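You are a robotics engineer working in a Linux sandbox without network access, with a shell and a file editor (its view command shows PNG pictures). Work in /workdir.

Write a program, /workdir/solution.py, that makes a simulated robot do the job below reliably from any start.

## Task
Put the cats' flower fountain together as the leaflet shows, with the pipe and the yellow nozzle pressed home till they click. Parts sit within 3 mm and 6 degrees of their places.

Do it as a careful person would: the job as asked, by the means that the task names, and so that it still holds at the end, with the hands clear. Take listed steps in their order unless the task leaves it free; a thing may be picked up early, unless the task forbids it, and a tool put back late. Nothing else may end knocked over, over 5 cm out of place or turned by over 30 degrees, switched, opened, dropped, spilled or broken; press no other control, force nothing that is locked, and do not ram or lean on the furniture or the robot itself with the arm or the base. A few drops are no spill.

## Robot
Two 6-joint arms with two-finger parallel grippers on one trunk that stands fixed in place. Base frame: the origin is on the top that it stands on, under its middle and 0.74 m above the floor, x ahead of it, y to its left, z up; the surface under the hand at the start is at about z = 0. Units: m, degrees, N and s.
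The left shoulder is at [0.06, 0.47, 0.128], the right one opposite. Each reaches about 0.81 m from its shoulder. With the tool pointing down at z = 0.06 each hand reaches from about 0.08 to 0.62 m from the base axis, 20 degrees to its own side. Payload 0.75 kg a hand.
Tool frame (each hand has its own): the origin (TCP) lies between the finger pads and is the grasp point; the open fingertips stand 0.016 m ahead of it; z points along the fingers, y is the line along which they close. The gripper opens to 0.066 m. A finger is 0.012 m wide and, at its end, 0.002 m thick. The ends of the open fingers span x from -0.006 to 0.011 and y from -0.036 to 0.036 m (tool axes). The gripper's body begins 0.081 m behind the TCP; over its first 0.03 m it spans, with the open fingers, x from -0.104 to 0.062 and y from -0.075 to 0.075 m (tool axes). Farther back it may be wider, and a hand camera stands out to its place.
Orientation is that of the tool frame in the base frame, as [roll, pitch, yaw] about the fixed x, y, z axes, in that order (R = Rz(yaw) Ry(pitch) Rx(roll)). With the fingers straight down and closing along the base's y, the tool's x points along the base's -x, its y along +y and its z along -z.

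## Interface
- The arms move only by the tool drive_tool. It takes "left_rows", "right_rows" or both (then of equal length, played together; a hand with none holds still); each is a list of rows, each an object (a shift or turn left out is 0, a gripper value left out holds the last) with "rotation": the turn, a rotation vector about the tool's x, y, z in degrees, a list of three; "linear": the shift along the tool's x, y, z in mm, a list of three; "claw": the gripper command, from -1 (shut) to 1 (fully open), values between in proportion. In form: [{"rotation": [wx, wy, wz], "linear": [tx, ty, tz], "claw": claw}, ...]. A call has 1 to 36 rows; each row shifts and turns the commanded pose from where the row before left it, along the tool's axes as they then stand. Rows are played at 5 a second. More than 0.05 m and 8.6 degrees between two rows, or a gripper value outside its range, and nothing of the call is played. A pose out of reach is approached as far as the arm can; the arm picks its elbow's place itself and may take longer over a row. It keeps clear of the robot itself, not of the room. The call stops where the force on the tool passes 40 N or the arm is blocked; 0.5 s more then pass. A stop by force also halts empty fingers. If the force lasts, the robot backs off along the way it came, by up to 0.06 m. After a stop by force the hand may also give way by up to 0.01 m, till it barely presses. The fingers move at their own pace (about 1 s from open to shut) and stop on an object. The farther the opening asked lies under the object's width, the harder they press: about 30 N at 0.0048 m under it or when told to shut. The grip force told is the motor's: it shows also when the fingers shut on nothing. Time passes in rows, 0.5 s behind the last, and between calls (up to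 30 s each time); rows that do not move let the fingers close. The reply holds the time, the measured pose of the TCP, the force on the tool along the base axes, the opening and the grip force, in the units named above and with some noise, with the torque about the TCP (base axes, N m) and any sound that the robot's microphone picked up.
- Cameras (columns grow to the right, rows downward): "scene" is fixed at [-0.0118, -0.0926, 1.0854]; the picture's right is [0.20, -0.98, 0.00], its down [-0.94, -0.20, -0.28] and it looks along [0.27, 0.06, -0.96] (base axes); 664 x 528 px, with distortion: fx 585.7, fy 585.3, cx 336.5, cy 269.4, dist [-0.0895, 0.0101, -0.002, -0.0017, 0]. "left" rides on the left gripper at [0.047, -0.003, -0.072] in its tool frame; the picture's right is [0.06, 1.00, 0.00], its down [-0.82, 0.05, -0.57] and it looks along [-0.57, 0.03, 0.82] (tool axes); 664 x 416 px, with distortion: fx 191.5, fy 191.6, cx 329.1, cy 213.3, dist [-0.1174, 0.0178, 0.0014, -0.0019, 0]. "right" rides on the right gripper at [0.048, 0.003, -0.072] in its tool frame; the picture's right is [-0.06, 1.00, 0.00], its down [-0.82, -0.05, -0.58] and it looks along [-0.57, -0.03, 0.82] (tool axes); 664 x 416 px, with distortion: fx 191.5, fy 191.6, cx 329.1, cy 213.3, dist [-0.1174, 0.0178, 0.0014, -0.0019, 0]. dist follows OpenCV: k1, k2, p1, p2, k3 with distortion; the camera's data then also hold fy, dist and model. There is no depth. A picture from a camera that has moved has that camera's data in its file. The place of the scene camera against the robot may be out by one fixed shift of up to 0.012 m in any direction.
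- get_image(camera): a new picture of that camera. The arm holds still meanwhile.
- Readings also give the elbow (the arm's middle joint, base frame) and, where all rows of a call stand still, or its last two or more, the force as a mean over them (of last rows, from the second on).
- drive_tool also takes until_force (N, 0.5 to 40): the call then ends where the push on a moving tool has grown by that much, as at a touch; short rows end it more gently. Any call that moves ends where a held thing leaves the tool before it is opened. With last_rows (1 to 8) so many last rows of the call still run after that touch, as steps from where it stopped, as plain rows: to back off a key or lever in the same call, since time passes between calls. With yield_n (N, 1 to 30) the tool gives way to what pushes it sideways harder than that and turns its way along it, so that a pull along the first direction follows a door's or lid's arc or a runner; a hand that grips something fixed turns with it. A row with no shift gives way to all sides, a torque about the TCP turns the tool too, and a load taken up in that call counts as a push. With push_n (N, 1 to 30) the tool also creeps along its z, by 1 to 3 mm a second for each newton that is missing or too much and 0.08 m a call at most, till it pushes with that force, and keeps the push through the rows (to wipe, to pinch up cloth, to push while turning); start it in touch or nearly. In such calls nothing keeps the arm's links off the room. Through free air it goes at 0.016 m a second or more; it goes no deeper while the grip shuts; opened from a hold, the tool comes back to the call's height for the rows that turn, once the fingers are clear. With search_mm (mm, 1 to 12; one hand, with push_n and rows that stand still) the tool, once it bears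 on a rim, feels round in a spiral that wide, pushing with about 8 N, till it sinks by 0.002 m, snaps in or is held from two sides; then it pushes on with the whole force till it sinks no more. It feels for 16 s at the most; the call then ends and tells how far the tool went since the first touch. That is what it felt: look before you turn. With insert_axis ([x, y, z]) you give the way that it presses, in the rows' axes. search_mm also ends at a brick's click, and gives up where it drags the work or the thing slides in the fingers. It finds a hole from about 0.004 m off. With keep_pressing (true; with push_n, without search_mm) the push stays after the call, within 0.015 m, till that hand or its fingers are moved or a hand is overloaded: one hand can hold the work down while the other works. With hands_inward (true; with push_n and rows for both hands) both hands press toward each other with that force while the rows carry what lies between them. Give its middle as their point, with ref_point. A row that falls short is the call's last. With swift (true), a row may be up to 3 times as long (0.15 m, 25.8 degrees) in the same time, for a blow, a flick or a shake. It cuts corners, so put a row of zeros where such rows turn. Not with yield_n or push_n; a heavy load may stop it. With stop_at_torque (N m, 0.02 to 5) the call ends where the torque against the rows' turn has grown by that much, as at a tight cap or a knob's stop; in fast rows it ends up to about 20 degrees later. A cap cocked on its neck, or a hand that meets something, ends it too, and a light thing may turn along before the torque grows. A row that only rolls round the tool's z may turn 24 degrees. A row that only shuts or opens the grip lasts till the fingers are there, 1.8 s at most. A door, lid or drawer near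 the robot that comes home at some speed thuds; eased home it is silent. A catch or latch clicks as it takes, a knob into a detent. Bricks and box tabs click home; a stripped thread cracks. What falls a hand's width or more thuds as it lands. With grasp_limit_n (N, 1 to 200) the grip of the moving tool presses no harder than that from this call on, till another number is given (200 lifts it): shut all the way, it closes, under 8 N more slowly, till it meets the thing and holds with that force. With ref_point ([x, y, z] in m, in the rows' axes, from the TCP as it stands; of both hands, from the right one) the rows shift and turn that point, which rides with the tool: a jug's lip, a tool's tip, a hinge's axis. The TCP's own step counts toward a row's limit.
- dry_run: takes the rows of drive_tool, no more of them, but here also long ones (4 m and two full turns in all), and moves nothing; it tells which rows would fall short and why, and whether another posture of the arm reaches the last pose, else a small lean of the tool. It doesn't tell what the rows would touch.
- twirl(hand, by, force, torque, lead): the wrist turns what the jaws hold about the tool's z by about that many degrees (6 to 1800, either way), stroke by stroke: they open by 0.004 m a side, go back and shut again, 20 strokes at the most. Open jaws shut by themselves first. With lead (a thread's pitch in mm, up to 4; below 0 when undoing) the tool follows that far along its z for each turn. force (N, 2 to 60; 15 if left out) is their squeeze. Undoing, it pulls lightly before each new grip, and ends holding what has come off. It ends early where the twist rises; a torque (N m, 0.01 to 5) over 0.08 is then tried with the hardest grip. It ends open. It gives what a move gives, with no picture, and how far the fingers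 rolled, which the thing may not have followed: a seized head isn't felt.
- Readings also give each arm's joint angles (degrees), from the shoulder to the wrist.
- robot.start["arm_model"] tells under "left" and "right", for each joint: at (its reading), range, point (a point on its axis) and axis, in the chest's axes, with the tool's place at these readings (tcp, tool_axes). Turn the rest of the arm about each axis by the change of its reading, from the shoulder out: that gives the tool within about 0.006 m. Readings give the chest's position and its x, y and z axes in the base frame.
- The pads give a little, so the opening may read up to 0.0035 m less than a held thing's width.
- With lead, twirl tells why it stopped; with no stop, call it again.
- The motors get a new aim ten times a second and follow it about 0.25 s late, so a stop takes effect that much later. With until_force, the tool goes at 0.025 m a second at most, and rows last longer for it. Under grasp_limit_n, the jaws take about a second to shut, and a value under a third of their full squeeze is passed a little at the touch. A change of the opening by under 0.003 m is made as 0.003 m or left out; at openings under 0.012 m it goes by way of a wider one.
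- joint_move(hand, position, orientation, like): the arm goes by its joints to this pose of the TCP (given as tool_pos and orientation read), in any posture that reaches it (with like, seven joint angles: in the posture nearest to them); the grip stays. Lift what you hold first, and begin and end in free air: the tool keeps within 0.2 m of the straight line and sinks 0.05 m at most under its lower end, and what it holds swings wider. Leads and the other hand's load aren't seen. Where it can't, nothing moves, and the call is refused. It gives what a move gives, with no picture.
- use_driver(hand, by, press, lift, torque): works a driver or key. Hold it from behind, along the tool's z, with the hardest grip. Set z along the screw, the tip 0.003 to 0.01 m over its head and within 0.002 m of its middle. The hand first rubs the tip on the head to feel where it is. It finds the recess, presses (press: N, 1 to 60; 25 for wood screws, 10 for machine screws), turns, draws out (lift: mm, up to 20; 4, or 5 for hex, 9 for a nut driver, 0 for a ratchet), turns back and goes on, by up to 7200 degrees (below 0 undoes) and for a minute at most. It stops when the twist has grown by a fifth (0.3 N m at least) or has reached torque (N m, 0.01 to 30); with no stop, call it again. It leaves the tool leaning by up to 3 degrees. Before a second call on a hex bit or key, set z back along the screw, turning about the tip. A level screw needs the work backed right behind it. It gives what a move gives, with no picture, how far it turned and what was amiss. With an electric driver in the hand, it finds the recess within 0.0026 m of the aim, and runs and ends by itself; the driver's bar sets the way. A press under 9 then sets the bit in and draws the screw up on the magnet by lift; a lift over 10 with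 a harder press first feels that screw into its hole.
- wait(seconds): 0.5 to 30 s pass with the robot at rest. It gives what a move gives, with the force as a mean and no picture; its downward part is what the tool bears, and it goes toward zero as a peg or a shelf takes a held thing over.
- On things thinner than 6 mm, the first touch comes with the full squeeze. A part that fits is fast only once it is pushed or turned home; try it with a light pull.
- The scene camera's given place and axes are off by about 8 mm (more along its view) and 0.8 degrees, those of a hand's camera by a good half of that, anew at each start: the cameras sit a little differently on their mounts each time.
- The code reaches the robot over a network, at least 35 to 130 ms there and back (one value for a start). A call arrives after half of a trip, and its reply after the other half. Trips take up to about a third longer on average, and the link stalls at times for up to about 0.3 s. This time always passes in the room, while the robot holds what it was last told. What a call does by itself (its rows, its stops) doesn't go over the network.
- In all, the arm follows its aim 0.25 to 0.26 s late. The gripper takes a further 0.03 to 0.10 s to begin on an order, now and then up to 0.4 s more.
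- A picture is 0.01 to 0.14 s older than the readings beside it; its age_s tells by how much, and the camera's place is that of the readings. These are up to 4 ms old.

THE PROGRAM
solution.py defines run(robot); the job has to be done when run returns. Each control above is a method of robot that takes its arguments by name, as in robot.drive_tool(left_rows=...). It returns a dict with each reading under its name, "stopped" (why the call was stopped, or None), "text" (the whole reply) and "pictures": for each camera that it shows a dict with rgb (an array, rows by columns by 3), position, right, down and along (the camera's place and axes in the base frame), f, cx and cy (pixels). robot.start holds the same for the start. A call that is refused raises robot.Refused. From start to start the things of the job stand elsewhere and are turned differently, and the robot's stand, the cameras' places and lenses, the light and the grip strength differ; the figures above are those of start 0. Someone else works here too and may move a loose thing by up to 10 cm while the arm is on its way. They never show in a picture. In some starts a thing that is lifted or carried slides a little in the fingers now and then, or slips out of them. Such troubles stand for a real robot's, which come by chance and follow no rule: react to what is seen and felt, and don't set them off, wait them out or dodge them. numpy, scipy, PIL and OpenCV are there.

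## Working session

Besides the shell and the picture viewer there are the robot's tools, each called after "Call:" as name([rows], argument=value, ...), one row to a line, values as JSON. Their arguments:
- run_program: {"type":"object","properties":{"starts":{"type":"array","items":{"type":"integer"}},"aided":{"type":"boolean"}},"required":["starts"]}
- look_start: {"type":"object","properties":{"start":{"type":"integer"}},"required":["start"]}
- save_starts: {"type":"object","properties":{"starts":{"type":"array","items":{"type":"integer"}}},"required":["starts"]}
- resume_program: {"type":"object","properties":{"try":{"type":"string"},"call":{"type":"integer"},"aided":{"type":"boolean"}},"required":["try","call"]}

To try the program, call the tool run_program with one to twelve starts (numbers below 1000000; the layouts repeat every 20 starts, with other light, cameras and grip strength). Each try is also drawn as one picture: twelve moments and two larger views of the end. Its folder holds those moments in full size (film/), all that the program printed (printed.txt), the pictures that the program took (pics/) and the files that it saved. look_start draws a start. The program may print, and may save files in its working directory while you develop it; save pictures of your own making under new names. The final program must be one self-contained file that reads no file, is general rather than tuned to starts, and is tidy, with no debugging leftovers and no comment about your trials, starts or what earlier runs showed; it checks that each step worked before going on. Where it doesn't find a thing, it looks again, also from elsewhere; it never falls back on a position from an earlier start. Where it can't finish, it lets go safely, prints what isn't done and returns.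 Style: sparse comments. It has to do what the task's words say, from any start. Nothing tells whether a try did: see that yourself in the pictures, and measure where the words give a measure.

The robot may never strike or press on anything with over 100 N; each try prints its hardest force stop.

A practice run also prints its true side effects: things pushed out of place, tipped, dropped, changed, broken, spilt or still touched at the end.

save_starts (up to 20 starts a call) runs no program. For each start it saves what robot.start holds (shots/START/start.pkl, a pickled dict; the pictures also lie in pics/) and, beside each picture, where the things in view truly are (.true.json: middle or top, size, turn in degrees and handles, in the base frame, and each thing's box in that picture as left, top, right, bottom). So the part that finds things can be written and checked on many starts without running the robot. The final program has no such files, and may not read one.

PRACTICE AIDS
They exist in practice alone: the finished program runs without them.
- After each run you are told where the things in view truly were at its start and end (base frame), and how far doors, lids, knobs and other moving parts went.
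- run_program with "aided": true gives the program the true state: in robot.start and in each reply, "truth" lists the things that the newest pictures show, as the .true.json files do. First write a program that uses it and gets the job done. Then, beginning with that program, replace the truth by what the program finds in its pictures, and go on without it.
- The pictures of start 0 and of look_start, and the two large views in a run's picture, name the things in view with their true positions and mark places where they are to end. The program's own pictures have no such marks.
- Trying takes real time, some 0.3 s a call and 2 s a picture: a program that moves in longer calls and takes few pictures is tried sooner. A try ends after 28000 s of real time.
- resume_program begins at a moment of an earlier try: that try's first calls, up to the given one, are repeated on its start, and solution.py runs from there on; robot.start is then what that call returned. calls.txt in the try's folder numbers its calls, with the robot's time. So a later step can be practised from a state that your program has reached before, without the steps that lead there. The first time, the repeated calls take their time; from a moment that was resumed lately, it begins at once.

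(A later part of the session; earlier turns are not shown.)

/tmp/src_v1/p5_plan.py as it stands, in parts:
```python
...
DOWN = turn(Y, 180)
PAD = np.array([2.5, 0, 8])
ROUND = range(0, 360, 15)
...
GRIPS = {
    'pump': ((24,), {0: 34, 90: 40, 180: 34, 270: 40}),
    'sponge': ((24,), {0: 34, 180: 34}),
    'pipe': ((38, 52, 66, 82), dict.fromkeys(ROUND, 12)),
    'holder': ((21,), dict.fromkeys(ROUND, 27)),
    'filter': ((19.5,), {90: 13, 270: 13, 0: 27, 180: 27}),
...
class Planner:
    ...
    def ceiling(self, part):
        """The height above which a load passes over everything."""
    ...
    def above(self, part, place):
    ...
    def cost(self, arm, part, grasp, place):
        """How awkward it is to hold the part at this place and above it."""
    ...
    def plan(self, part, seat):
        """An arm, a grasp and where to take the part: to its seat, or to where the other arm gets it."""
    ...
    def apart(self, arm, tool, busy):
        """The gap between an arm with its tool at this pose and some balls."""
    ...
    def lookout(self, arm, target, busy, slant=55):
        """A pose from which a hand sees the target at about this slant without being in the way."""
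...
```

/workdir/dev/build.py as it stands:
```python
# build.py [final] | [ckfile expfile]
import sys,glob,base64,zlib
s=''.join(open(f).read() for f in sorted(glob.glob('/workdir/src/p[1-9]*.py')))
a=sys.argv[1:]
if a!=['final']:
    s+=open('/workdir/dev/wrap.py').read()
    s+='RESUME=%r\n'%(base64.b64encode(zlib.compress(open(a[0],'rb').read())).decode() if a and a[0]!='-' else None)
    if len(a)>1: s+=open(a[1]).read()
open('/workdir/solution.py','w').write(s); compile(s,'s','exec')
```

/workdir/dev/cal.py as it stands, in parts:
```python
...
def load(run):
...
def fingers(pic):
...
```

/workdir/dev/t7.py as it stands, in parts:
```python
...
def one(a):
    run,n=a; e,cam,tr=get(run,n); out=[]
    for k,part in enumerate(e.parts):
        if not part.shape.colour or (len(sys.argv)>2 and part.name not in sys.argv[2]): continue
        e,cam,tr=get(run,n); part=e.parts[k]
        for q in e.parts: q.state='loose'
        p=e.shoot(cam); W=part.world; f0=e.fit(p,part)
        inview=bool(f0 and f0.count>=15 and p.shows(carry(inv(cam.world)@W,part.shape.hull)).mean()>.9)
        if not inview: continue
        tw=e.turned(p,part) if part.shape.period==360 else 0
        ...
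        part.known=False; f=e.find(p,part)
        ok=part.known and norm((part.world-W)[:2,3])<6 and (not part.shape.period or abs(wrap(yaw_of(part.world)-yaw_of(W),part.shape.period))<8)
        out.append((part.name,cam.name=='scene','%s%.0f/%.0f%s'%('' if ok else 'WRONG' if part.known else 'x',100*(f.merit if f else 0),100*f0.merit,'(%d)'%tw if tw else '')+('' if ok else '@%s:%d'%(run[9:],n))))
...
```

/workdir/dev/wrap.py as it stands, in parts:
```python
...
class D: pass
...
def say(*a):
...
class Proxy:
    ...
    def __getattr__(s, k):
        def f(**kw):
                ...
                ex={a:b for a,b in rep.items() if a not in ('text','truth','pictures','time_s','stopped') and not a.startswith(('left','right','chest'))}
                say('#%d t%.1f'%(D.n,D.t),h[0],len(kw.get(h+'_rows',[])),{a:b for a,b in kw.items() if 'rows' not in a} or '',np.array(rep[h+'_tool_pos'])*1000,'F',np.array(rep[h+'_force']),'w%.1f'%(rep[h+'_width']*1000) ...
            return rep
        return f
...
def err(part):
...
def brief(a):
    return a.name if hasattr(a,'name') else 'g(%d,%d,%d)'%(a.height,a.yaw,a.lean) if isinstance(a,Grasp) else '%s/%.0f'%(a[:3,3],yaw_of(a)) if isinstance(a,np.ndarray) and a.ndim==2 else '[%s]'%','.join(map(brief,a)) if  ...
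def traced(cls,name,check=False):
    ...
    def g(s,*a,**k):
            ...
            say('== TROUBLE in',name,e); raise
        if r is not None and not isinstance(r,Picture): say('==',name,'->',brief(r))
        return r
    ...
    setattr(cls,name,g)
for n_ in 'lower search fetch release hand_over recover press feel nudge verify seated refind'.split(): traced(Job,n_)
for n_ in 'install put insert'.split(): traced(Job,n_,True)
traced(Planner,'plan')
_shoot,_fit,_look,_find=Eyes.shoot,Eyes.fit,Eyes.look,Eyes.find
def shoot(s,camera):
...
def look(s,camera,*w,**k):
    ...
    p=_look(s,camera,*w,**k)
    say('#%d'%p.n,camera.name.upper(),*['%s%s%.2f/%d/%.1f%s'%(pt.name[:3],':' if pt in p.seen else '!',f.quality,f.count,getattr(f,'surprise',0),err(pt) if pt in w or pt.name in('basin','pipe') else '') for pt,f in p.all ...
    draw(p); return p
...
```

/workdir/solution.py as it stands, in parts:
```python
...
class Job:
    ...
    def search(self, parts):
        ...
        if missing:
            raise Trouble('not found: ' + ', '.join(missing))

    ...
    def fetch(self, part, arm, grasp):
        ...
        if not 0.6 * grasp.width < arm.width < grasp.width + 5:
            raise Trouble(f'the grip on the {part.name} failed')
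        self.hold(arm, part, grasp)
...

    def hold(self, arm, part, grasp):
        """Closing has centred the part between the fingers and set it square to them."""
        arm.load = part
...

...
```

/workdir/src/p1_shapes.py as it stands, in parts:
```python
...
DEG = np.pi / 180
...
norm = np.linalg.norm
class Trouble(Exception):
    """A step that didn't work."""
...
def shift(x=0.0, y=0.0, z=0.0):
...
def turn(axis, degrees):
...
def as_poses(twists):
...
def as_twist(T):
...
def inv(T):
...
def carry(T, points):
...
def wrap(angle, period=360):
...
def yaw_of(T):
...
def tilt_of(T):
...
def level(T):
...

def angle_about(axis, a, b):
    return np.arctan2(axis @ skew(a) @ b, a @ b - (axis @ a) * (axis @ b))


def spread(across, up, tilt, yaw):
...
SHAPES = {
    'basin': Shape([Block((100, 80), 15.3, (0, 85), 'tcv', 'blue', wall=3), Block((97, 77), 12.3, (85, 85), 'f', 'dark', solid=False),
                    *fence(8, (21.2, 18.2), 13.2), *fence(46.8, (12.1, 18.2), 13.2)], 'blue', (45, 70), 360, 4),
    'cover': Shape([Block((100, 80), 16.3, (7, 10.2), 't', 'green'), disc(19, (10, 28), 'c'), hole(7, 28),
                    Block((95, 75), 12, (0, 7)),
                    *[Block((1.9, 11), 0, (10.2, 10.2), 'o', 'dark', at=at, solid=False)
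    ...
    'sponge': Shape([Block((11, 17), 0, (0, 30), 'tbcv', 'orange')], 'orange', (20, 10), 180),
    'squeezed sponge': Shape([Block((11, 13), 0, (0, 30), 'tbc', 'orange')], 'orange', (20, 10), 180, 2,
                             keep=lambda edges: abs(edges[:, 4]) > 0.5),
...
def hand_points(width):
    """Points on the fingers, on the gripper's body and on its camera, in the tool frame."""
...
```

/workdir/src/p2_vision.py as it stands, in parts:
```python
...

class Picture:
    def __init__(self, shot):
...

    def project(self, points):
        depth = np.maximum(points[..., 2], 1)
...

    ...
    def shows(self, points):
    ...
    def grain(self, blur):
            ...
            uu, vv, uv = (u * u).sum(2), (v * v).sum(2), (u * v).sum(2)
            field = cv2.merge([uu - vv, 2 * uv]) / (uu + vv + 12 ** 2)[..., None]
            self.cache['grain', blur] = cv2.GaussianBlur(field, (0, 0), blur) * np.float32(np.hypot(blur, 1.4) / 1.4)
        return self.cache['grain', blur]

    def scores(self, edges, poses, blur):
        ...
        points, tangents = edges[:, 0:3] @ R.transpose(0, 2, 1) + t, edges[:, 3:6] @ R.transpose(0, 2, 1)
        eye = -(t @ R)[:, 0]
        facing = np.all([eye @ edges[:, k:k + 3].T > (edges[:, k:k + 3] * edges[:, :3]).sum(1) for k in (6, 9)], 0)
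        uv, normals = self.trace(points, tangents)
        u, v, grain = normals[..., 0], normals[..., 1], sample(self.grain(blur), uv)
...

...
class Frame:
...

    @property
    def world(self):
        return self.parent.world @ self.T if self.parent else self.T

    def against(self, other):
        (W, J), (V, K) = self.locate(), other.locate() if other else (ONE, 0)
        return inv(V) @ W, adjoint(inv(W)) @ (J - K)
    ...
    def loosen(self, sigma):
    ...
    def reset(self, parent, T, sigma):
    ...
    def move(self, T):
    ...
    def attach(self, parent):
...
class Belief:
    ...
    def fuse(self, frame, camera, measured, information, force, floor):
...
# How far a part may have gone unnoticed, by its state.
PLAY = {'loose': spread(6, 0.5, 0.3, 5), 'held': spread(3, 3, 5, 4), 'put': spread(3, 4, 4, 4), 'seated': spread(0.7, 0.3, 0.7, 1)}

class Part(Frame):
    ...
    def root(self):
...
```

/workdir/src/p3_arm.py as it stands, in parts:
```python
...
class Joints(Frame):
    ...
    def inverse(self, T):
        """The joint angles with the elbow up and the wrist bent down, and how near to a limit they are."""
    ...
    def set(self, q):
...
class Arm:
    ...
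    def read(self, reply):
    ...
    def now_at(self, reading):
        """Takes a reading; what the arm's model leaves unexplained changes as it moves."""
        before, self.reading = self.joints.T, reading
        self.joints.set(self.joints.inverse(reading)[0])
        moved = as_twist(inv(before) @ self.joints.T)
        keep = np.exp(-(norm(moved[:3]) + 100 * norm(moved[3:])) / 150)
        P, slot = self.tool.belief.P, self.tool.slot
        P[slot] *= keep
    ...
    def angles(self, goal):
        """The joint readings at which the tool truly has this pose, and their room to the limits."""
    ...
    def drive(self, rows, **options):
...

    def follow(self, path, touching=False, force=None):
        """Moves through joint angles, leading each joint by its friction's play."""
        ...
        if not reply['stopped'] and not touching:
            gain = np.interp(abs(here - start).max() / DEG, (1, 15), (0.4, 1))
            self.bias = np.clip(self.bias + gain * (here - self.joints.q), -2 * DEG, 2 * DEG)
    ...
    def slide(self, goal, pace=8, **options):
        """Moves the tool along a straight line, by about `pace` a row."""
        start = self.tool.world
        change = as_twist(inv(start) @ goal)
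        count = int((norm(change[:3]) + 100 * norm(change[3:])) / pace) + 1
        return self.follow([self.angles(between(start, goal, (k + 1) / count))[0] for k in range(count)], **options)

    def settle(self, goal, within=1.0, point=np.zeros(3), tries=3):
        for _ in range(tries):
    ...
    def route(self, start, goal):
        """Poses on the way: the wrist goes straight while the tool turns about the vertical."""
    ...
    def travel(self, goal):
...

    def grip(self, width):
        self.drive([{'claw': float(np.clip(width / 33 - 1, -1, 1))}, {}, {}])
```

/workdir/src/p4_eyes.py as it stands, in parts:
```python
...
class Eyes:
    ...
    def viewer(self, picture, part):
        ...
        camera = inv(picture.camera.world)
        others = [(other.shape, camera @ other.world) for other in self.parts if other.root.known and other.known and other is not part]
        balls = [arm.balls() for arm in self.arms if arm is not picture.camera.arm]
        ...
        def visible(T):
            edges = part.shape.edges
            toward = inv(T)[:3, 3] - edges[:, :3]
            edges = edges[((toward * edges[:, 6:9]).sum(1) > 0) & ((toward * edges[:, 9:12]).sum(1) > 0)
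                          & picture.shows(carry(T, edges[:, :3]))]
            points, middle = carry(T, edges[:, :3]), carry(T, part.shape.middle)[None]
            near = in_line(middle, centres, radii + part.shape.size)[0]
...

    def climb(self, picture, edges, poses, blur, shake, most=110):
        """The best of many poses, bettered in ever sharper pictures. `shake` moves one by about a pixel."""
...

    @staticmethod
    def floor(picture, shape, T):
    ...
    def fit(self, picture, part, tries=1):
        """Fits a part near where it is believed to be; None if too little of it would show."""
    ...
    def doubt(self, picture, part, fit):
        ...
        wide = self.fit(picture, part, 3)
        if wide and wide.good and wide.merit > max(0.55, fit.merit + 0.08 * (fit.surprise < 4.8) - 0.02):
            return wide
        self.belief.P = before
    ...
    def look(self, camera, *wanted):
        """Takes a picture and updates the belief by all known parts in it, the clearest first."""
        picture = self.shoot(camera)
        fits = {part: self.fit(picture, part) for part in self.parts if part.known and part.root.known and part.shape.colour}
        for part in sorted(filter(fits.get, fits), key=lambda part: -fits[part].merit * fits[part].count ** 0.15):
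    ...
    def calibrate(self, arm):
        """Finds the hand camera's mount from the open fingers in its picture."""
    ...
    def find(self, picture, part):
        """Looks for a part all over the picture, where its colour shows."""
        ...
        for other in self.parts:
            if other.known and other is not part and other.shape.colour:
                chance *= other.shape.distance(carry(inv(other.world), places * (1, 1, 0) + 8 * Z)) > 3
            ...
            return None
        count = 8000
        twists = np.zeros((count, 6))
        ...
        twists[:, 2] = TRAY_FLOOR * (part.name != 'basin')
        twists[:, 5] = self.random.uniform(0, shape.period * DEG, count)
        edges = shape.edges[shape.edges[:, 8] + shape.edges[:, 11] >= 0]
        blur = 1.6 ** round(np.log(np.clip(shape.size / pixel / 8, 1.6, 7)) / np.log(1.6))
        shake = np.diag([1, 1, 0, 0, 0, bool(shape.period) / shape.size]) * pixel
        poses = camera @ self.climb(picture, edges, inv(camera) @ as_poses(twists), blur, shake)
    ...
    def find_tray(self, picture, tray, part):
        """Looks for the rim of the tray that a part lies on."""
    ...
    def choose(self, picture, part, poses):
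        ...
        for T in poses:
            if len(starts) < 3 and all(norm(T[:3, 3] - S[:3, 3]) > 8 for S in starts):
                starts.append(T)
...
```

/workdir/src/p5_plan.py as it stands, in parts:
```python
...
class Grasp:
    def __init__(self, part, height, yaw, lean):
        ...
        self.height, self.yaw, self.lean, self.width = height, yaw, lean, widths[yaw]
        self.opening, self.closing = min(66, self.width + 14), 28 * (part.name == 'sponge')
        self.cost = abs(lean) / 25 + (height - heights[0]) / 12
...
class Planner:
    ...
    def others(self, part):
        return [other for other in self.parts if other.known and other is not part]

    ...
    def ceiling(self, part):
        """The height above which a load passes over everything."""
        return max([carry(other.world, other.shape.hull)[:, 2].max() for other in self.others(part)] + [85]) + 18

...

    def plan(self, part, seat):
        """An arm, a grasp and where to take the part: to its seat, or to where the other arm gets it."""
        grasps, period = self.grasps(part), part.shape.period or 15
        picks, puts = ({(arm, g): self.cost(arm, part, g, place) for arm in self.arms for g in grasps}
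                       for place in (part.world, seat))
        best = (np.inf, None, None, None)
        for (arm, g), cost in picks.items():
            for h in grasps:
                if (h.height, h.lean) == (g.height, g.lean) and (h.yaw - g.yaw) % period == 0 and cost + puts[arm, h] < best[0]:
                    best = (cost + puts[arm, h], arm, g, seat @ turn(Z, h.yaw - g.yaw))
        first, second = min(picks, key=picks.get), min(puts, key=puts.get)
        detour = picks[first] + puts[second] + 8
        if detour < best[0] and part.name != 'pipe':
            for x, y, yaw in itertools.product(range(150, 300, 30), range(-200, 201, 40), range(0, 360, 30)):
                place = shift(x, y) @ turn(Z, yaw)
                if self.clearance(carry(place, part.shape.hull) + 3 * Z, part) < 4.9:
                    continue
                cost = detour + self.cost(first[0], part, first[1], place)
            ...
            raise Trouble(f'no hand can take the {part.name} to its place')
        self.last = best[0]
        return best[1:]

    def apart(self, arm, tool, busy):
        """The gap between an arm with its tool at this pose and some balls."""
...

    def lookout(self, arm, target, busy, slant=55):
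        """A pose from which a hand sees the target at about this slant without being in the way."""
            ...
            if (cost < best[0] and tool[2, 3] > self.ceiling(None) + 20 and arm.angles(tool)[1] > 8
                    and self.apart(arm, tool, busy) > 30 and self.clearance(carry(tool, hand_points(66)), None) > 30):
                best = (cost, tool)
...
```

View /tmp/a.png

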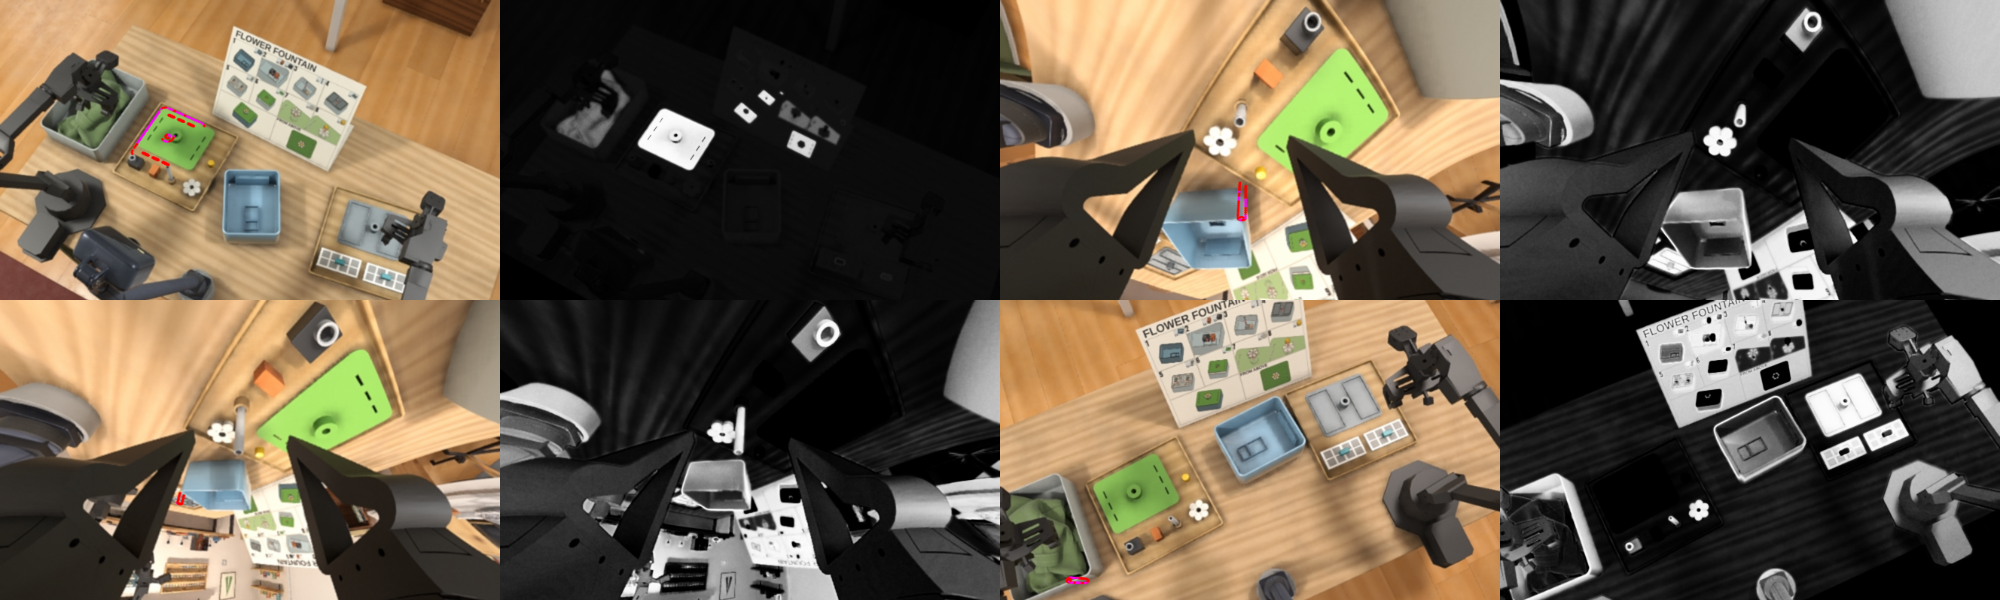

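```bash
cd /workdir && export OMP_NUM_THREADS=1 && python3 - <<'EOF'
def rep(a,b):
    global s
    assert a in s,a
    s=s.replace(a,b)
p='src/p2_vision.py'; s=open(p).read()
rep('''        eye = -(t @ R)[:, 0]
        facing = np.all([eye @ edges[:, k:k + 3].T > (edges[:, k:k + 3] * edges[:, :3]).sum(1) for k in (6, 9)], 0)
''','''        facing = faces(edges, poses)
''')
rep('''class Picture:''','''def faces(edges, poses):
    """For each pose of a shape before a camera: which of its edges are turned so that they show."""
    eye = -(poses[:, None, :3, 3] @ poses[:, :3, :3])[:, 0]
    return np.all([eye @ edges[:, k:k + 3].T > (edges[:, k:k + 3] * edges[:, :3]).sum(1) for k in (6, 9)], 0)


class Picture:''')
rep("(uu + vv + 12 ** 2)","(uu + vv + 16 ** 2)")
rep("np.float32(np.hypot(blur, 1.4) / 1.4)","np.float32(np.hypot(blur, 2) / 2)")
open(p,'w').write(s)
p='src/p4_eyes.py'; s=open(p).read()
rep('''            edges = part.shape.edges
            toward = inv(T)[:3, 3] - edges[:, :3]
            edges = edges[((toward * edges[:, 6:9]).sum(1) > 0) & ((toward * edges[:, 9:12]).sum(1) > 0)
                          & picture.shows(carry(T, edges[:, :3]))]
''','''            edges = part.shape.edges
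            edges = edges[faces(edges, T[None])[0] & picture.shows(carry(T, edges[:, :3]))]
''')
a=s.index('    def climb'); b=s.index('    @staticmethod')
s=s[:a]+'''    def climb(self, picture, edges, poses, blur, shake, most=120):
        """The best of many poses, bettered in ever sharper pictures. `shake` moves one by about a pixel."""
        edges = edges[faces(edges, poses[:60]).mean(0) > 0.12]
        edges = edges[self.random.permutation(len(edges))[:most]]
        scores = np.concatenate([picture.scores(edges, some, blur) for some in np.array_split(poses, len(poses) // 3000 + 1)])
        poses = poses[np.argsort(-scores)[:30]]
        while blur > 0.9:
            twists = self.random.standard_normal((len(poses), 30, 6)) @ shake.T * blur * 0.6
            twists[:, 0] = 0
            poses, blur = np.repeat(poses, 30, 0) @ as_poses(twists.reshape(-1, 6)), blur / 1.6
            scores = picture.scores(edges, poses, blur).reshape(-1, 30)
            best = np.arange(len(scores)) * 30 + scores.argmax(1)
            poses = poses[np.concatenate([np.argsort(-scores.ravel())[:10], best[np.argsort(-scores.max(1))[:20]]])]
        return poses

'''+s[b:]
rep("count = 8000","count = 20000")
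rep('''        twists[:, 5] = self.random.uniform(0, shape.period * DEG, count)
        edges = shape.edges[shape.edges[:, 8] + shape.edges[:, 11] >= 0]
        blur = 1.6 ** round(np.log(np.clip(shape.size / pixel / 8, 1.6, 7)) / np.log(1.6))
''','''        twists[:, 5] = np.arctan2(*(camera[:2, 3] - twists[:, :2]).T[::-1]) + self.random.uniform(0, shape.period * DEG, count)
        edges = shape.edges
        blur = 1.6 ** round(np.log(np.clip(shape.size / pixel / 16, 1.6, 4)) / np.log(1.6))
''')
rep("if len(starts) < 3 and","if len(starts) < 4 and")
open(p,'w').write(s)
EOF
cd dev; sed -i 's/norm((part.world-W)\[:2,3\])<6/norm((part.world-W)[:2,3])<(6 if cam.arm else 25)/' t7.py; time python3 t7.py '010_start*'
```

```text
basin scene 6 75/72(-4) 69/69(-32) 73/74(-42) 85/86(-39) 80/77(-28) 86/87(-31)
basin hand 6 71/71(-4) 64/66(0) WRONG75/76(-28)@100:16 WRONG77/75(-13)@101:21 62/60(-8) x26/63(0)@111:14
cover scene 6 95 95 92 95 95 91
cover hand 3 x37/68@101:21 67 x50/7@6:21
holder scene 6 83 74 79 92 84 85
holder hand 9 94 87 93 93 80 94 94 70 91
filter scene 12 87 86 66 62 87 84 86 73 87 72 86 85
filter hand 2 82 61
pump scene 6 77/15(-88) 75/75(-26) 77/77(-35) 75/75(-31) 77/77(-32) 74/69(-36)
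pump hand 13 81/80(-53) 79/77(-37) 82/76(-39) 78/77(-39) 77/76(-30) 68/69(-43) 74/80(-37) 80/77(-35) 74/74(-28) 80/79(-34) 78/77(-33) 70/62(-33) x31/3(0)@6:21
sponge scene 6 78 78 74 71 78 79
sponge hand 13 70 84 74 83 73 82 71 81 68 85 56 x48/41@6:14 x24/21@6:21
flower scene 6 82 81 77 84 81 74
flower hand 18 82 81 76 84 81 77 80 78 76 81 80 77 82 80 74 78 75 75
nozzle scene 6 x44/23@100:6 52 56 x44/42@110:6 54 56
nozzle hand 22 75 69 66 75 76 66 69 77 73 70 76 72 65 69 55 x40/42@111:10 71 68 x33/22@6:10 56 x39/35@6:14 x0/17@6:21
pipe scene 6 76 x48/50@101:6 63 63 75 62
pipe hand 13 81 65 80 66 74 70 81 63 73 51 78 70 x49/40@6:21
real	0m58.704s
user	1m48.058s
sys	0m2.766s
```

```bash
cd /workdir && export OMP_NUM_THREADS=1 && cat > src/p6_task.py <<'EOF'


# ---------------------------------------------------------------- the job

# A part's place in the basin, and how far above it the part meets what guides it.
SEATS = {
    'pump': ((8, 0, 6), 8),
    'sponge': ((47, 0, 6), 8),
    'pipe': ((0, 0, 36), 11),
    'holder': ((0, 0, 54), 80),
    'filter': ((56.5, 0, 3.9), 5),
    'cover': ((0, 0, 79), 53),
    'flower': ((0, 0, 107), 27),
    'nozzle': ((0, 0, 126), 9),
}
THREADED = ('holder', 'cover', 'flower', 'nozzle')
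CLICKING = ('pipe', 'nozzle')
ASIDE = [(0, 0), (0, 0), (1.3, 0), (-1.3, 0), (0, 1.3), (0, -1.3), (1.6, 1.6), (-1.6, -1.6), (1.6, -1.6), (-1.6, 1.6)]


class Job:
    def __init__(self, robot):
        self.robot, self.belief = robot, Belief()
        self.arms = [Arm(robot, self.belief, name, self.on_reply) for name in ('left', 'right')]
        names = 'basin pump sponge pipe holder filter filter cover flower nozzle tray tray cup'.split()
        self.parts = [Part(self.belief, name) for name in names]
        self.basin, self.pump, _, self.pipe, self.holder, _, _, self.cover = self.parts[:8]
        self.steps, self.trays, self.cup = self.parts[1:10], self.parts[10:12], self.parts[12]
        self.eyes = Eyes(robot, self.belief, self.arms, self.parts)
        self.planner = Planner(self.arms, self.parts)
        self.done, self.clicks = [], 0

    def on_reply(self, reply):
        self.clicks += str(reply.get('heard')).count('snap')
        for arm in self.arms:
            arm.read(reply)

    def other(self, arm):
        return self.arms[arm is self.arms[0]]

    # Moving and looking

    def rise(self, arm):
        lowest = carry(arm.tool.world, hand_points(arm.width))[:, 2].min()
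        if arm.load:
            lowest = min(lowest, carry(arm.load.world, arm.load.shape.hull)[:, 2].min())
        missing = self.planner.ceiling(arm.load) - lowest
        if missing > 4:
            arm.slide(shift(z=missing) @ arm.tool.world, 18)

    def go(self, arm, goal):
        if apart(goal, arm.tool.world) > 12:
            self.rise(arm)
            arm.travel(goal)

    def rest(self, *arms):
        for arm in arms:
            self.go(arm, shift(280, 440 * arm.side, 240) @ DOWN)

    def view(self, target, slant, *wanted):
        """Looks at a place with the nearest free hand that can."""
        for arm in sorted(self.arms, key=lambda arm: -arm.side * target[1]):
            if not arm.load:
                self.rest(self.other(arm))
                tool = self.planner.lookout(arm, target, self.other(arm).balls(), slant)
                if tool is not None:
                    self.go(arm, tool)
                    return self.eyes.look(arm.camera, *wanted)
        return self.eyes.look(self.eyes.scene)

    def search(self, parts):
        """Looks for parts from above, then from ever more places, till a hand's camera has seen each."""
        hints = [part.middle[:2] for part in parts + self.trays if part.known]
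        hints += itertools.product((290, 400, 190), (0, 150, -150, 300, -300, 450, -450))
        views = [(np.append(xy, 10), slant) for slant in (12, 32) for xy in hints]
        for part in parts:
            part.known = False
        self.rest(*self.arms)
        picture = self.eyes.look(self.eyes.scene)
        for _ in range(40):
            for part in parts:
                if not part.known:
                    self.eyes.find(picture, part)
            parts = [part for part in parts if not (picture.camera.arm and picture.sure(part))]
            if not parts:
                return
            found = [part for part in parts if part.known]
            target, slant = (found[0].middle, 12) if found else views.pop(0)
            picture = self.view(target, slant, *found)
            if found and found[0] not in picture.seen:
                found[0].known = False
        raise Trouble('not found: ' + ', '.join(part.name for part in parts))

    def orient(self, part):
        """Settles which way round a part stands whose outline is the same both ways."""
        votes = 0
        for slant in (None, 8, 20, 0, 30):
            picture = self.eyes.look(self.eyes.scene) if slant is None else self.view(part.middle, slant, part)
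            votes += self.eyes.turned(picture, part)
            if slant is not None and abs(votes) > 25:
                break
        if votes > 0:
            part.move(turn(Z, 180))

    def survey(self):
        for arm in self.arms:
            self.eyes.calibrate(arm)
        self.search([self.cover, self.holder, self.basin])
        self.rest(*self.arms)
        picture = self.eyes.look(self.eyes.scene)
        for tray, part in zip(self.trays, (self.cover, self.holder)):
            self.eyes.find_tray(picture, tray, part)
        self.orient(self.basin)
        self.search(sorted((part for part in self.steps if not part.known), key=lambda part: -part.shape.size))
        self.cup.parent, self.cup.known = self.pipe, True
        self.orient(self.pump)

    def find_fountain(self):
        """Finds the basin again, with all that is in it."""
        top = self.cover if self.cover in self.done else self.basin
        family = [part for part in self.parts if part.root is self.basin and part.known]
        before, relative = top.world, inv(top.world) @ self.basin.world
        probe = Part(self.belief, top.name)
        probe.T, probe.known = before, True
        self.parts.append(probe)
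        self.basin.known = False
        try:
            self.search([probe])
        finally:
            self.parts.remove(probe)
            self.basin.known = True
        place = probe.world @ turn(Z, 180 * (abs(wrap(yaw_of(probe.world) - yaw_of(before))) > 90))
        self.basin.reset(None, level(shift(z=-(place @ relative)[2, 3]) @ place @ relative), spread(3, 0.2, 0.1, 2))
        self.view(self.basin.middle, 12, *family)

    # Taking

    def fetch(self, part):
        """Takes a part and lifts it."""
        arm, grasp, _ = self.planner.plan(part, self.seat(part))
        self.rest(self.other(arm))
        self.go(arm, self.planner.above(part, part.world) @ grasp.T)
        arm.grip(grasp.opening)
        lift = self.planner.above(part, part.world)[2, 3] - part.world[2, 3]
        for k, height in enumerate((min(45, lift), 12, 0, 0)):
            picture = self.eyes.look(arm.camera, part)
            if part in picture.missed or k == 0 and part not in picture.seen:
                self.rise(arm)
                self.lose(part)
                raise Trouble(f'the {part.name} is not where it was')
            if k < 3:
                arm.slide(shift(z=height) @ part.world @ grasp.T, 12)
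        arm.settle(part.world @ grasp.T, 1.2, PAD)
        self.eyes.look(arm.camera, part)
        arm.grip(0, grasp.squeeze)
        if not 0.55 * grasp.width < arm.width < grasp.width + 5:
            arm.grip(grasp.opening)
            raise Trouble(f'the grip on the {part.name} failed')
        self.hold(arm, part, grasp)
        arm.slide(shift(z=25) @ arm.tool.world, 5)
        self.inspect(arm, [arm.camera])
        self.rise(arm)

    def hold(self, arm, part, grasp):
        """Closing has centred the part between the fingers and set it square to them."""
        if self.cup.parent is part:
            self.cup.attach(None)
        arm.load, arm.grasp, arm.held_width, part.state = part, grasp, arm.width, 'held'
        part.shape = SHAPES.get('squeezed ' + part.name, part.shape)
        part.attach(arm.tool)
        part.loosen(spread(0.7, 0.5, 1.5, 1.5))
        closing, pad = grasp.T[:3, 1], carry(grasp.T, PAD)
        ways = [np.append(closing, np.cross(pad, closing)) / 0.2, np.append((0, 0, 0), np.cross(Z, closing)) / (0.5 * DEG)]
        if len(GRIPS[part.name][1]) < len(ROUND):
            ways.append(np.append((0, 0, 0), Z) / (0.7 * DEG))
        self.belief.fuse(part, arm.tool, inv(grasp.T), np.transpose(ways) @ ways, np.zeros(6), np.zeros((6, 6)))

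    def lose(self, part):
        part.attach(None)
        part.state, part.shape = 'lost', SHAPES[part.name]

    def check_grip(self, arm):
        if arm.load and arm.width < 0.6 * arm.held_width:
            part, arm.load = arm.load, None
            self.lose(part)
            raise Trouble(f'the {part.name} has slipped out of the fingers')

    def inspect(self, arm, cameras, *wanted):
        """Looks how the load lies in the fingers."""
        self.check_grip(arm)
        arm.load.loosen(spread(0.2, 0.2, 0.3, 0.25))
        return [self.eyes.look(camera, arm.load, *wanted) for camera in cameras]

    # Putting

    def seat(self, part):
        place = SEATS[part.name][0]
        if part.name == 'filter':
            return self.holder.world @ turn(Z, 180 * (self.steps.index(part) % 2)) @ shift(*place)
        return self.basin.world @ shift(*place)

    def depth(self, part):
        return part.world[2, 3] - self.seat(part)[2, 3]

    def goal(self, part, height):
        """The tool's pose that holds the part this far above its seat."""
        T = shift(z=height) @ level(self.seat(part)) @ turn(Z, part.turned)
        if part.name in THREADED:
            axis = carry(self.pipe.world, Z * (T[2, 3] - self.pipe.world[2, 3]).clip(0, 98))
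            guided = np.interp(SEATS[part.name][1] - height, (12, 30), (1, 0.3))
            T[:2, 3] += guided * (axis - T[:3, 3])[:2]
        elif part is self.pipe:
            T[:2, 3] = carry(self.pump.world, np.array([-8, 0, 41]))[:2]
        return shift(*part.aside) @ T @ inv(part.T)

    def post(self, arm, part, high):
        """Sets the other hand where its camera sees the part go in."""
        helper, low = self.other(arm), self.goal(part, 0)
        balls = [arm.balls(T, arm.angles(T)[0]) for T in [high, low] + arm.route(arm.tool.world, high)]
        target = (self.goal(part, SEATS[part.name][1]) @ part.T)[:3, 3]
        tool = self.planner.lookout(helper, target, [np.concatenate(some) for some in zip(*balls)], 55, part)
        if tool is None:
            self.rest(helper)
            return []
        self.go(helper, tool)
        self.eyes.look(helper.camera, self.basin)
        return [helper.camera]

    def watch(self, arm, cameras, strict=False):
        family = [self.basin] + self.done
        pictures = self.inspect(arm, cameras, *family)
        if strict and not any(picture.sure(part) for picture in pictures for part in family):
            pictures.append(self.eyes.look(self.eyes.scene, *family))
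        seen = [part for picture in pictures for part in family if part in picture.seen]
        missed = [part for picture in pictures for part in family if part in picture.missed]
        if not seen and (strict or missed) or strict and len(missed) > len(seen):
            self.basin.state = 'lost'
            raise Trouble('the basin is not where it was')

    def put(self, part, arm):
        mouth, cameras = SEATS[part.name][1], [arm.camera]
        part.aside = (0, 0)
        high = self.planner.above(part, self.goal(part, 0) @ part.T) @ inv(part.T)
        if part.name in THREADED + CLICKING:
            self.rise(arm)
            cameras += self.post(arm, part, high)
        else:
            self.rest(self.other(arm))
        self.go(arm, high)
        self.watch(arm, cameras, True)
        for height in (mouth + 16, mouth + 6):
            arm.slide(self.goal(part, height), 8)
            self.watch(arm, cameras)
        for attempt, part.aside in enumerate(ASIDE):
            self.align(part, arm, mouth + 2.5)
            if self.insert(part, arm, cameras, attempt):
                return self.release(arm, self.basin)
            arm.slide(shift(z=max(2, mouth + 6 - self.depth(part))) @ arm.tool.world, 3, touching=True)
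            arm.load.loosen(spread(0.5, 0.7, 1.5, 1))
            self.watch(arm, cameras)
        raise Trouble(f'the {part.name} does not go in')

    def align(self, part, arm, height):
        """Brings the part over its place in like strokes, in which the joints' friction repeats."""
        for k in range(6):
            goal = self.goal(part, height)
            arm.stroke(goal)
            miss = (arm.tool.world @ part.T - goal @ part.T)[:3, 3]
            if norm(miss * (1, 1, 0.4)) < 0.55 + 0.08 * k:
                return

    def lower(self, part, arm, end):
        """Lowers a part step by step; False if it bears on something first."""
        height = self.depth(part)
        while height > end:
            height = max(end, height - (6 if 9 < height < SEATS[part.name][1] - 5 else 3))
            arm.slide(self.goal(part, height), 1.5, touching=True)
            self.check_grip(arm)
            if self.depth(part) - height > 3:
                return False
        return True

    def insert(self, part, arm, cameras, attempt):
        if part.name in ('holder', 'cover'):
            if not self.lower(part, arm, 37 if part is self.holder else 13):
                return False
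            self.watch(arm, cameras)
        self.lower(part, arm, -2.5)
        if self.depth(part) > 3.5 and attempt % 3 == 1 and part.name in ('pump', 'pipe', 'filter'):
            arm.feel()
        if part.name in CLICKING and self.depth(part) < (5 if part is self.pipe else 11):
            self.press(part, arm)
            arm.load.loosen(spread(0.5, 1.5, 1.5, 1))
        self.inspect(arm, cameras)
        return self.depth(part) < 2.8

    def press(self, part, arm):
        """Presses straight down, ever harder, till it clicks."""
        due = CLICKING.index(part.name) + 1
        for force in (10, 15, 20, 25, 29, 32, 34):
            if self.clicks >= due or arm.push(force)['stopped']:
                break
        arm.push(2)

    def release(self, arm, parent):
        part, opening, arm.load = arm.load, arm.grasp.opening, None
        part.attach(parent)
        part.loosen(spread(0.7, 1, 1, 1.5))
        part.state, part.shape = 'put', SHAPES[part.name]
        arm.grip(opening)
        if arm.width < opening - 4:
            arm.slide(shift(z=6) @ arm.tool.world, 2)
            arm.grip(opening)
        arm.slide(shift(z=30) @ arm.tool.world, 6)
        part.loosen(spread(0.5, 0.7, 0.7, 1))
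        pictures = [self.eyes.look(arm.camera, part)]
        self.rise(arm)
        return pictures + [self.eyes.look(arm.camera, part)]

    def set_down(self, part, arm, place):
        self.rest(self.other(arm))
        self.go(arm, self.planner.above(part, place) @ inv(part.T))
        self.inspect(arm, [arm.camera])
        arm.slide(shift(z=8) @ place @ inv(part.T), 12)
        arm.slide(shift(z=-2) @ place @ inv(part.T), 2, touching=True)
        self.release(arm, None)
        part.state = 'loose'

    # Checking

    def astray(self, part):
        T, period = inv(self.seat(part)) @ part.world, part.shape.period
        return (norm(T[:2, 3]) > 3.5 or abs(T[2, 3]) > 2.2 or tilt_of(T) > (2.2 if part.shape.size > 60 else 4.5)
                or bool(period) and abs(wrap(yaw_of(T), period)) > 4.5)

    def seated(self, part, pictures):
        """Whether the pictures show the part in its place; in doubt, more are taken."""
        for slant in (25, 45):
            if any(picture.sure(part) for picture in pictures) and not self.astray(part):
                break
            pictures = pictures + [self.view(part.middle, slant, part)]
        if not any(part in picture.seen for picture in pictures):
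            self.lose(part)
            return False
        if self.astray(part):
            return False
        T = inv(self.basin.world) @ self.seat(part)
        T = shift(*T[:3, 3]) @ turn(Z, yaw_of(part.T))
        information = np.diag(spread(1.3, 0.4, 1 if part.name in CLICKING else 0.4, 1e3) ** -2)
        self.belief.fuse(part, self.basin, T, information, np.zeros(6), np.zeros((6, 6)))
        part.state = 'seated'
        return True

    def advance(self, part):
        """Takes the part one step nearer to its place; True once it sits there."""
        if self.basin.state == 'lost':
            self.find_fountain()
            self.basin.state = 'loose'
        if part.state == 'lost':
            self.search([part])
            part.state = 'loose'
        if part.state != 'held':
            self.fetch(part)
        seat = self.seat(part)
        arm, _, place = self.planner.plan(part, seat)
        if place[2, 3] < 1:
            self.set_down(part, arm, place)
            return False
        part.turned = yaw_of(place) - yaw_of(seat)
        return self.seated(part, self.put(part, arm))

    def install(self, part):
        for _ in range(8):
            try:
                for arm in self.arms:
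                    self.check_grip(arm)
                if self.advance(part):
                    return self.done.append(part)
            except Trouble as trouble:
                print(f'{part.name}: {trouble}')
        raise Trouble(f'the {part.name} would not go into its place')

    def work(self):
        self.survey()
        for part in self.steps:
            self.install(part)
        self.rest(*self.arms)


def run(robot):
    Job(robot).work()
EOF
python3 - <<'EOF'
def rep(a,b):
    global s
    assert a in s,a
    s=s.replace(a,b)
p='src/p2_vision.py'; s=open(p).read()
rep("PLAY = {'loose': spread(6, 0.5, 0.3, 5), ","PLAY = {'loose': spread(6, 0.5, 0.3, 5), 'lost': spread(6, 0.5, 0.3, 5), ")
rep('''    def project(self, points):''','''    def sure(self, part):
        return part in self.seen and self.seen[part].merit > 0.52

    def project(self, points):''')
open(p,'w').write(s)
p='src/p4_eyes.py'; s=open(p).read()
rep('''        if wide and wide.good and wide.merit > max(0.55, fit.merit + 0.08 * (fit.surprise < 4.8) - 0.02):
''','''        margin = -0.02 if fit.surprise > 4.8 else 0.06 if part.state in ('held', 'put') else 0.1 + 3 / fit.count
        if wide and wide.good and wide.merit > max(0.55, fit.merit + margin):
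''')
rep("for part in self.parts if part.known and part.root.known and part.shape.colour}","for part in self.parts if part.there and part.shape.colour}")
rep("if other.root.known and other.known and other is not part]","if other.there and other is not part]")
rep("if other.known and other is not part and other.shape.colour:","if other.there and other is not part and other.shape.colour:")
open(p,'w').write(s)
p='src/p2_vision.py'; s=open(p).read()
rep('''    @property
    def middle(self):''','''    @property
    def there(self):
        return self.known and self.root.known

    @property
    def middle(self):''')
open(p,'w').write(s)
p='src/p1_shapes.py'; s=open(p).read()
rep('''def angle_about(''','''def apart(A, B):
    change = as_twist(inv(A) @ B)
    return norm(change[:3]) + 100 * norm(change[3:])


def angle_about(''')
open(p,'w').write(s)
p='src/p3_arm.py'; s=open(p).read()
rep('''        before, self.reading = self.joints.T, reading
        self.joints.set(self.joints.inverse(reading)[0])
        moved = as_twist(inv(before) @ self.joints.T)
        keep = np.exp(-(norm(moved[:3]) + 100 * norm(moved[3:])) / 150)
''','''        before, self.reading = self.joints.T, reading
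        self.joints.set(self.joints.inverse(reading)[0])
        keep = np.exp(-apart(before, self.joints.T) / 150)
''')
rep('''        change = as_twist(inv(start) @ goal)
        count = int((norm(change[:3]) + 100 * norm(change[3:])) / pace) + 1
''','''        count = int(apart(start, goal) / pace) + 1
''')
rep("def follow(self, path, touching=False, force=None):","def follow(self, path, touching=False, force=None, gain=None):")
rep("gain = np.interp(abs(here - start).max() / DEG, (1, 15), (0.4, 1))","gain = gain or np.interp(abs(here - start).max() / DEG, (1, 15), (0.4, 1))")
rep('''    def settle(self''','''    def stroke(self, goal):
        """Draws back from a pose and comes down to it, each joint always from the same side."""
        back = self.angles(shift(z=7) @ goal)[0] + np.array([0.7, 0, 0, 0, 0, 0.8]) * DEG
        near, last = (self.angles(shift(z=height) @ goal)[0] for height in (3, 0))
        self.follow([back, back, (back + near) / 2, near, (near + last) / 2, last], gain=0.7)

    def push(self, force):
        return self.follow([self.joints.q] * 3, touching=True, force=-force * Z)

    def feel(self):
        """Feels round for a hole under the load."""
        self.drive([{}] * 5, push_n=4, search_mm=4, insert_axis=(-self.tool.world[2, :3]).tolist())
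        self.aim = self.joints.q

    def settle(self''')
rep('''    def grip(self, width):
        self.drive([{'claw': float(np.clip(width / 33 - 1, -1, 1))}, {}, {}])''','''    def grip(self, width, squeeze=200):
        self.drive([{'claw': float(np.clip(width / 33 - 1, -1, 1))}, {}, {}], grasp_limit_n=squeeze)''')
open(p,'w').write(s)
p='src/p5_plan.py'; s=open(p).read()
rep("self.opening, self.closing = min(66, self.width + 14), 28 * (part.name == 'sponge')","self.opening, self.squeeze = min(66, self.width + 14), 8 if part.name == 'sponge' else 200")
rep("return [other for other in self.parts if other.known and other is not part]","return [other for other in self.parts if other.known and other is not part and other.state != 'held']")
rep("+ [85]) + 18","+ [105]) + 18")
a=s.index('    def plan(self'); b=s.index('        detour =')
s=s[:a]+'''    def plan(self, part, seat):
        """An arm, a grasp and where to take the part: to its seat, or to where it can be taken anew."""
        grasps, period = self.grasps(part), part.shape.period or 15
        puts = {(arm, g): self.cost(arm, part, g, seat) for arm in self.arms for g in grasps}
        options = [(np.inf, None, None, None)]
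        if part.state == 'held':
            arm = self.arms[part is self.arms[1].load]
            arm.grasp.T, picks = inv(part.T), {(arm, arm.grasp): 4}
            places = [seat @ turn(Z, yaw) for yaw in range(0, 360, period)]
            options += [(self.cost(arm, part, arm.grasp, place), arm, arm.grasp, place) for place in places]
        else:
            picks = {(arm, g): self.cost(arm, part, g, part.world) for arm in self.arms for g in grasps}
            options += [(cost + puts[arm, h], arm, g, seat) for (arm, g), cost in picks.items() for h in grasps
                        if (h.height, h.lean) == (g.height, g.lean) and (h.yaw - g.yaw) % period == 0]
        best = min(options, key=lambda option: option[0])
        first, second = min(picks, key=picks.get), min(puts, key=puts.get)
'''+s[b:]
rep("        self.last = best[0]\n","")
rep("def apart(self, arm, tool, busy):","def gap(self, arm, tool, busy):")
rep("self.apart(arm, tool, busy)","self.gap(arm, tool, busy)")
rep("def lookout(self, arm, target, busy, slant=55):","def lookout(self, arm, target, busy, slant):")
open(p,'w').write(s)
p='src/p6_task.py'; s=open(p).read()
rep("for some in zip(*balls)], 55, part)","for some in zip(*balls)], 55)")
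open(p,'w').write(s)

p='dev/wrap.py'; s=open(p).read()
rep("for n_ in 'lower search fetch release hand_over recover press feel nudge verify seated refind'.split(): traced(Job,n_)","for n_ in 'search fetch release set_down press seated find_fountain orient align'.split(): traced(Job,n_)")
rep("for n_ in 'install put insert'.split(): traced(Job,n_,True)","for n_ in 'advance put insert'.split(): traced(Job,n_,True)")
rep("        if r is not None and not isinstance(r,Picture): say('==',name,'->',brief(r))","        if r is not None and not isinstance(r,(Picture,list)): say('==',name,'->',brief(r))")
rep("return a.name if hasattr(a,'name')","return 'pic' if isinstance(a,Picture) else a.name if hasattr(a,'name')")
rep("_shoot,_fit,","""_stroke=Arm.stroke
def stroke(s,goal):
    _stroke(s,goal); say('   miss',(s.tool.world@s.load.T-goal@s.load.T)[:3,3])
Arm.stroke=stroke
_doubt=Eyes.doubt
def doubt(s,p,part,fit):
    f=_doubt(s,p,part,fit); p.all[part]=f; f.doubted='' if f is fit else '*%.2f'%fit.quality; return f
Eyes.doubt=doubt
_turned=Eyes.turned
def turned(s,p,part):
    v=_turned(s,p,part); say('   vote',part.name,'%.0f'%v); return v
Eyes.turned=turned
_shoot,_fit,""")
rep("""'%s%s%.2f/%d/%.1f%s'%(pt.name[:3],':' if pt in p.seen else '!',f.quality,f.count,getattr(f,'surprise',0),err(pt) if pt in w or pt.name in('basin','pipe') else '')""","""'%s%s%.2f/%d/%.1f%s%s'%(pt.name[:3],':' if pt in p.seen else '!',f.quality,f.count,f.surprise,getattr(f,'doubted',''),err(pt) if pt in w or pt.name in('basin','pipe') else '')""")
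rep("say('#%d t%.1f'%(D.n,D.t),h[0],len(kw.get(h+'_rows',[])),{a:b for a,b in kw.items() if 'rows' not in a} or ''","say('#%d t%.1f'%(D.n,D.t),h[0],len(kw.get(h+'_rows',[])),'grip' if 'grasp_limit_n' in kw else 'feel' if 'search_mm' in kw else {a:b for a,b in kw.items() if 'rows' not in a} or ''")
rep("""' '.join(l for l in rep['text'].split('\\n') if not l.startswith(('left','right','chest','time_s','truth','stopped')))[:300] if ex else '')""","""'HEARD '+str(rep['heard']) if 'heard' in rep else '')""")
open(p,'w').write(s)
EOF
python3 dev/build.py - && grep -n "def look" -A5 dev/wrap.py | head -8; cat dev/t5.py | head -20
```

```text
93:def look(s,camera,*w,**k):
94-    open('s%04d.pkl'%(D.n+1),'wb').write(zlib.compress(dumps((s,camera,w)),1))
95-    p=_look(s,camera,*w,**k)
96-    say('#%d'%p.n,camera.name.upper(),*['%s%s%.2f/%d/%.1f%s%s'%(pt.name[:3],':' if pt in p.seen else '!',f.quality,f.count,f.surprise,getattr(f,'doubted',''),err(pt) if pt in w or pt.name in('basin','pipe') else '') for pt,f in p.all.items()])
97-    draw(p); return p
98-def find(s,p,part,*a,**k):
from lib import *
class Mock: pass
SE=dict(sponge=(47,0,3),pump=(8,0,3),pipe=(0,0,33),holder=(0,0,55),cover=(0,0,78),flower=(0,0,106),nozzle=(0,0,124))
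for i in map(int,sys.argv[1:]):
    r=Mock(); r.start=pickle.load(open(f'../shots/{i}/start.pkl','rb')); tl=truth_of(i); t0=time.time()
    b=Belief(); arms=[Arm(r,b,n,None) for n in('left','right')]; parts=[Part(b,n) for n,T in tl]
    for p,(n,T) in zip(parts,tl): p.T=T; p.known=True
    pl=Planner(arms,parts); B=[p for p in parts if p.name=='basin'][0].T; out=[]; sx=56.5
    for n in 'pump sponge pipe holder filter cover flower nozzle'.split():
        for p in [p for p in parts if p.name==n]:
            seat=B@shift(*SE.get(n,(sx,0,59))); sx*=-1 if n=='filter' else 1; s=n[:3]+':'
            for k in range(2):
                try: a,g,T=pl.plan(p,seat)
                except Trouble: s+='FAIL'; p.T=seat; break
                s+='%s%d(%.0f)'%(a.name[0].upper(),g.lean,pl.last); p.T=T
                if T[2,3]>1: break
                s+='@%d,%d>'%(T[0,3],T[1,3])
            out.append(s)
    print(i,*out,'%.0fs'%(time.time()-t0))
```

```bash
cd /workdir && python3 - <<'EOF'
def rep(a,b):
    global s
    assert a in s,a
    s=s.replace(a,b)
p='src/p6_task.py'; s=open(p).read()
rep('''        balls = [arm.balls(T, arm.angles(T)[0]) for T in [high, low] + arm.route(arm.tool.world, high)]
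''','''        poses, hull = [high, low] + arm.route(arm.tool.world, high), part.shape.hull
        balls = [arm.balls(T, arm.angles(T)[0]) for T in poses] + [(carry(T @ part.T, hull), np.full(len(hull), 5)) for T in poses]
''')
open(p,'w').write(s)
EOF
python3 dev/build.py -
```

```text
(no output)
```

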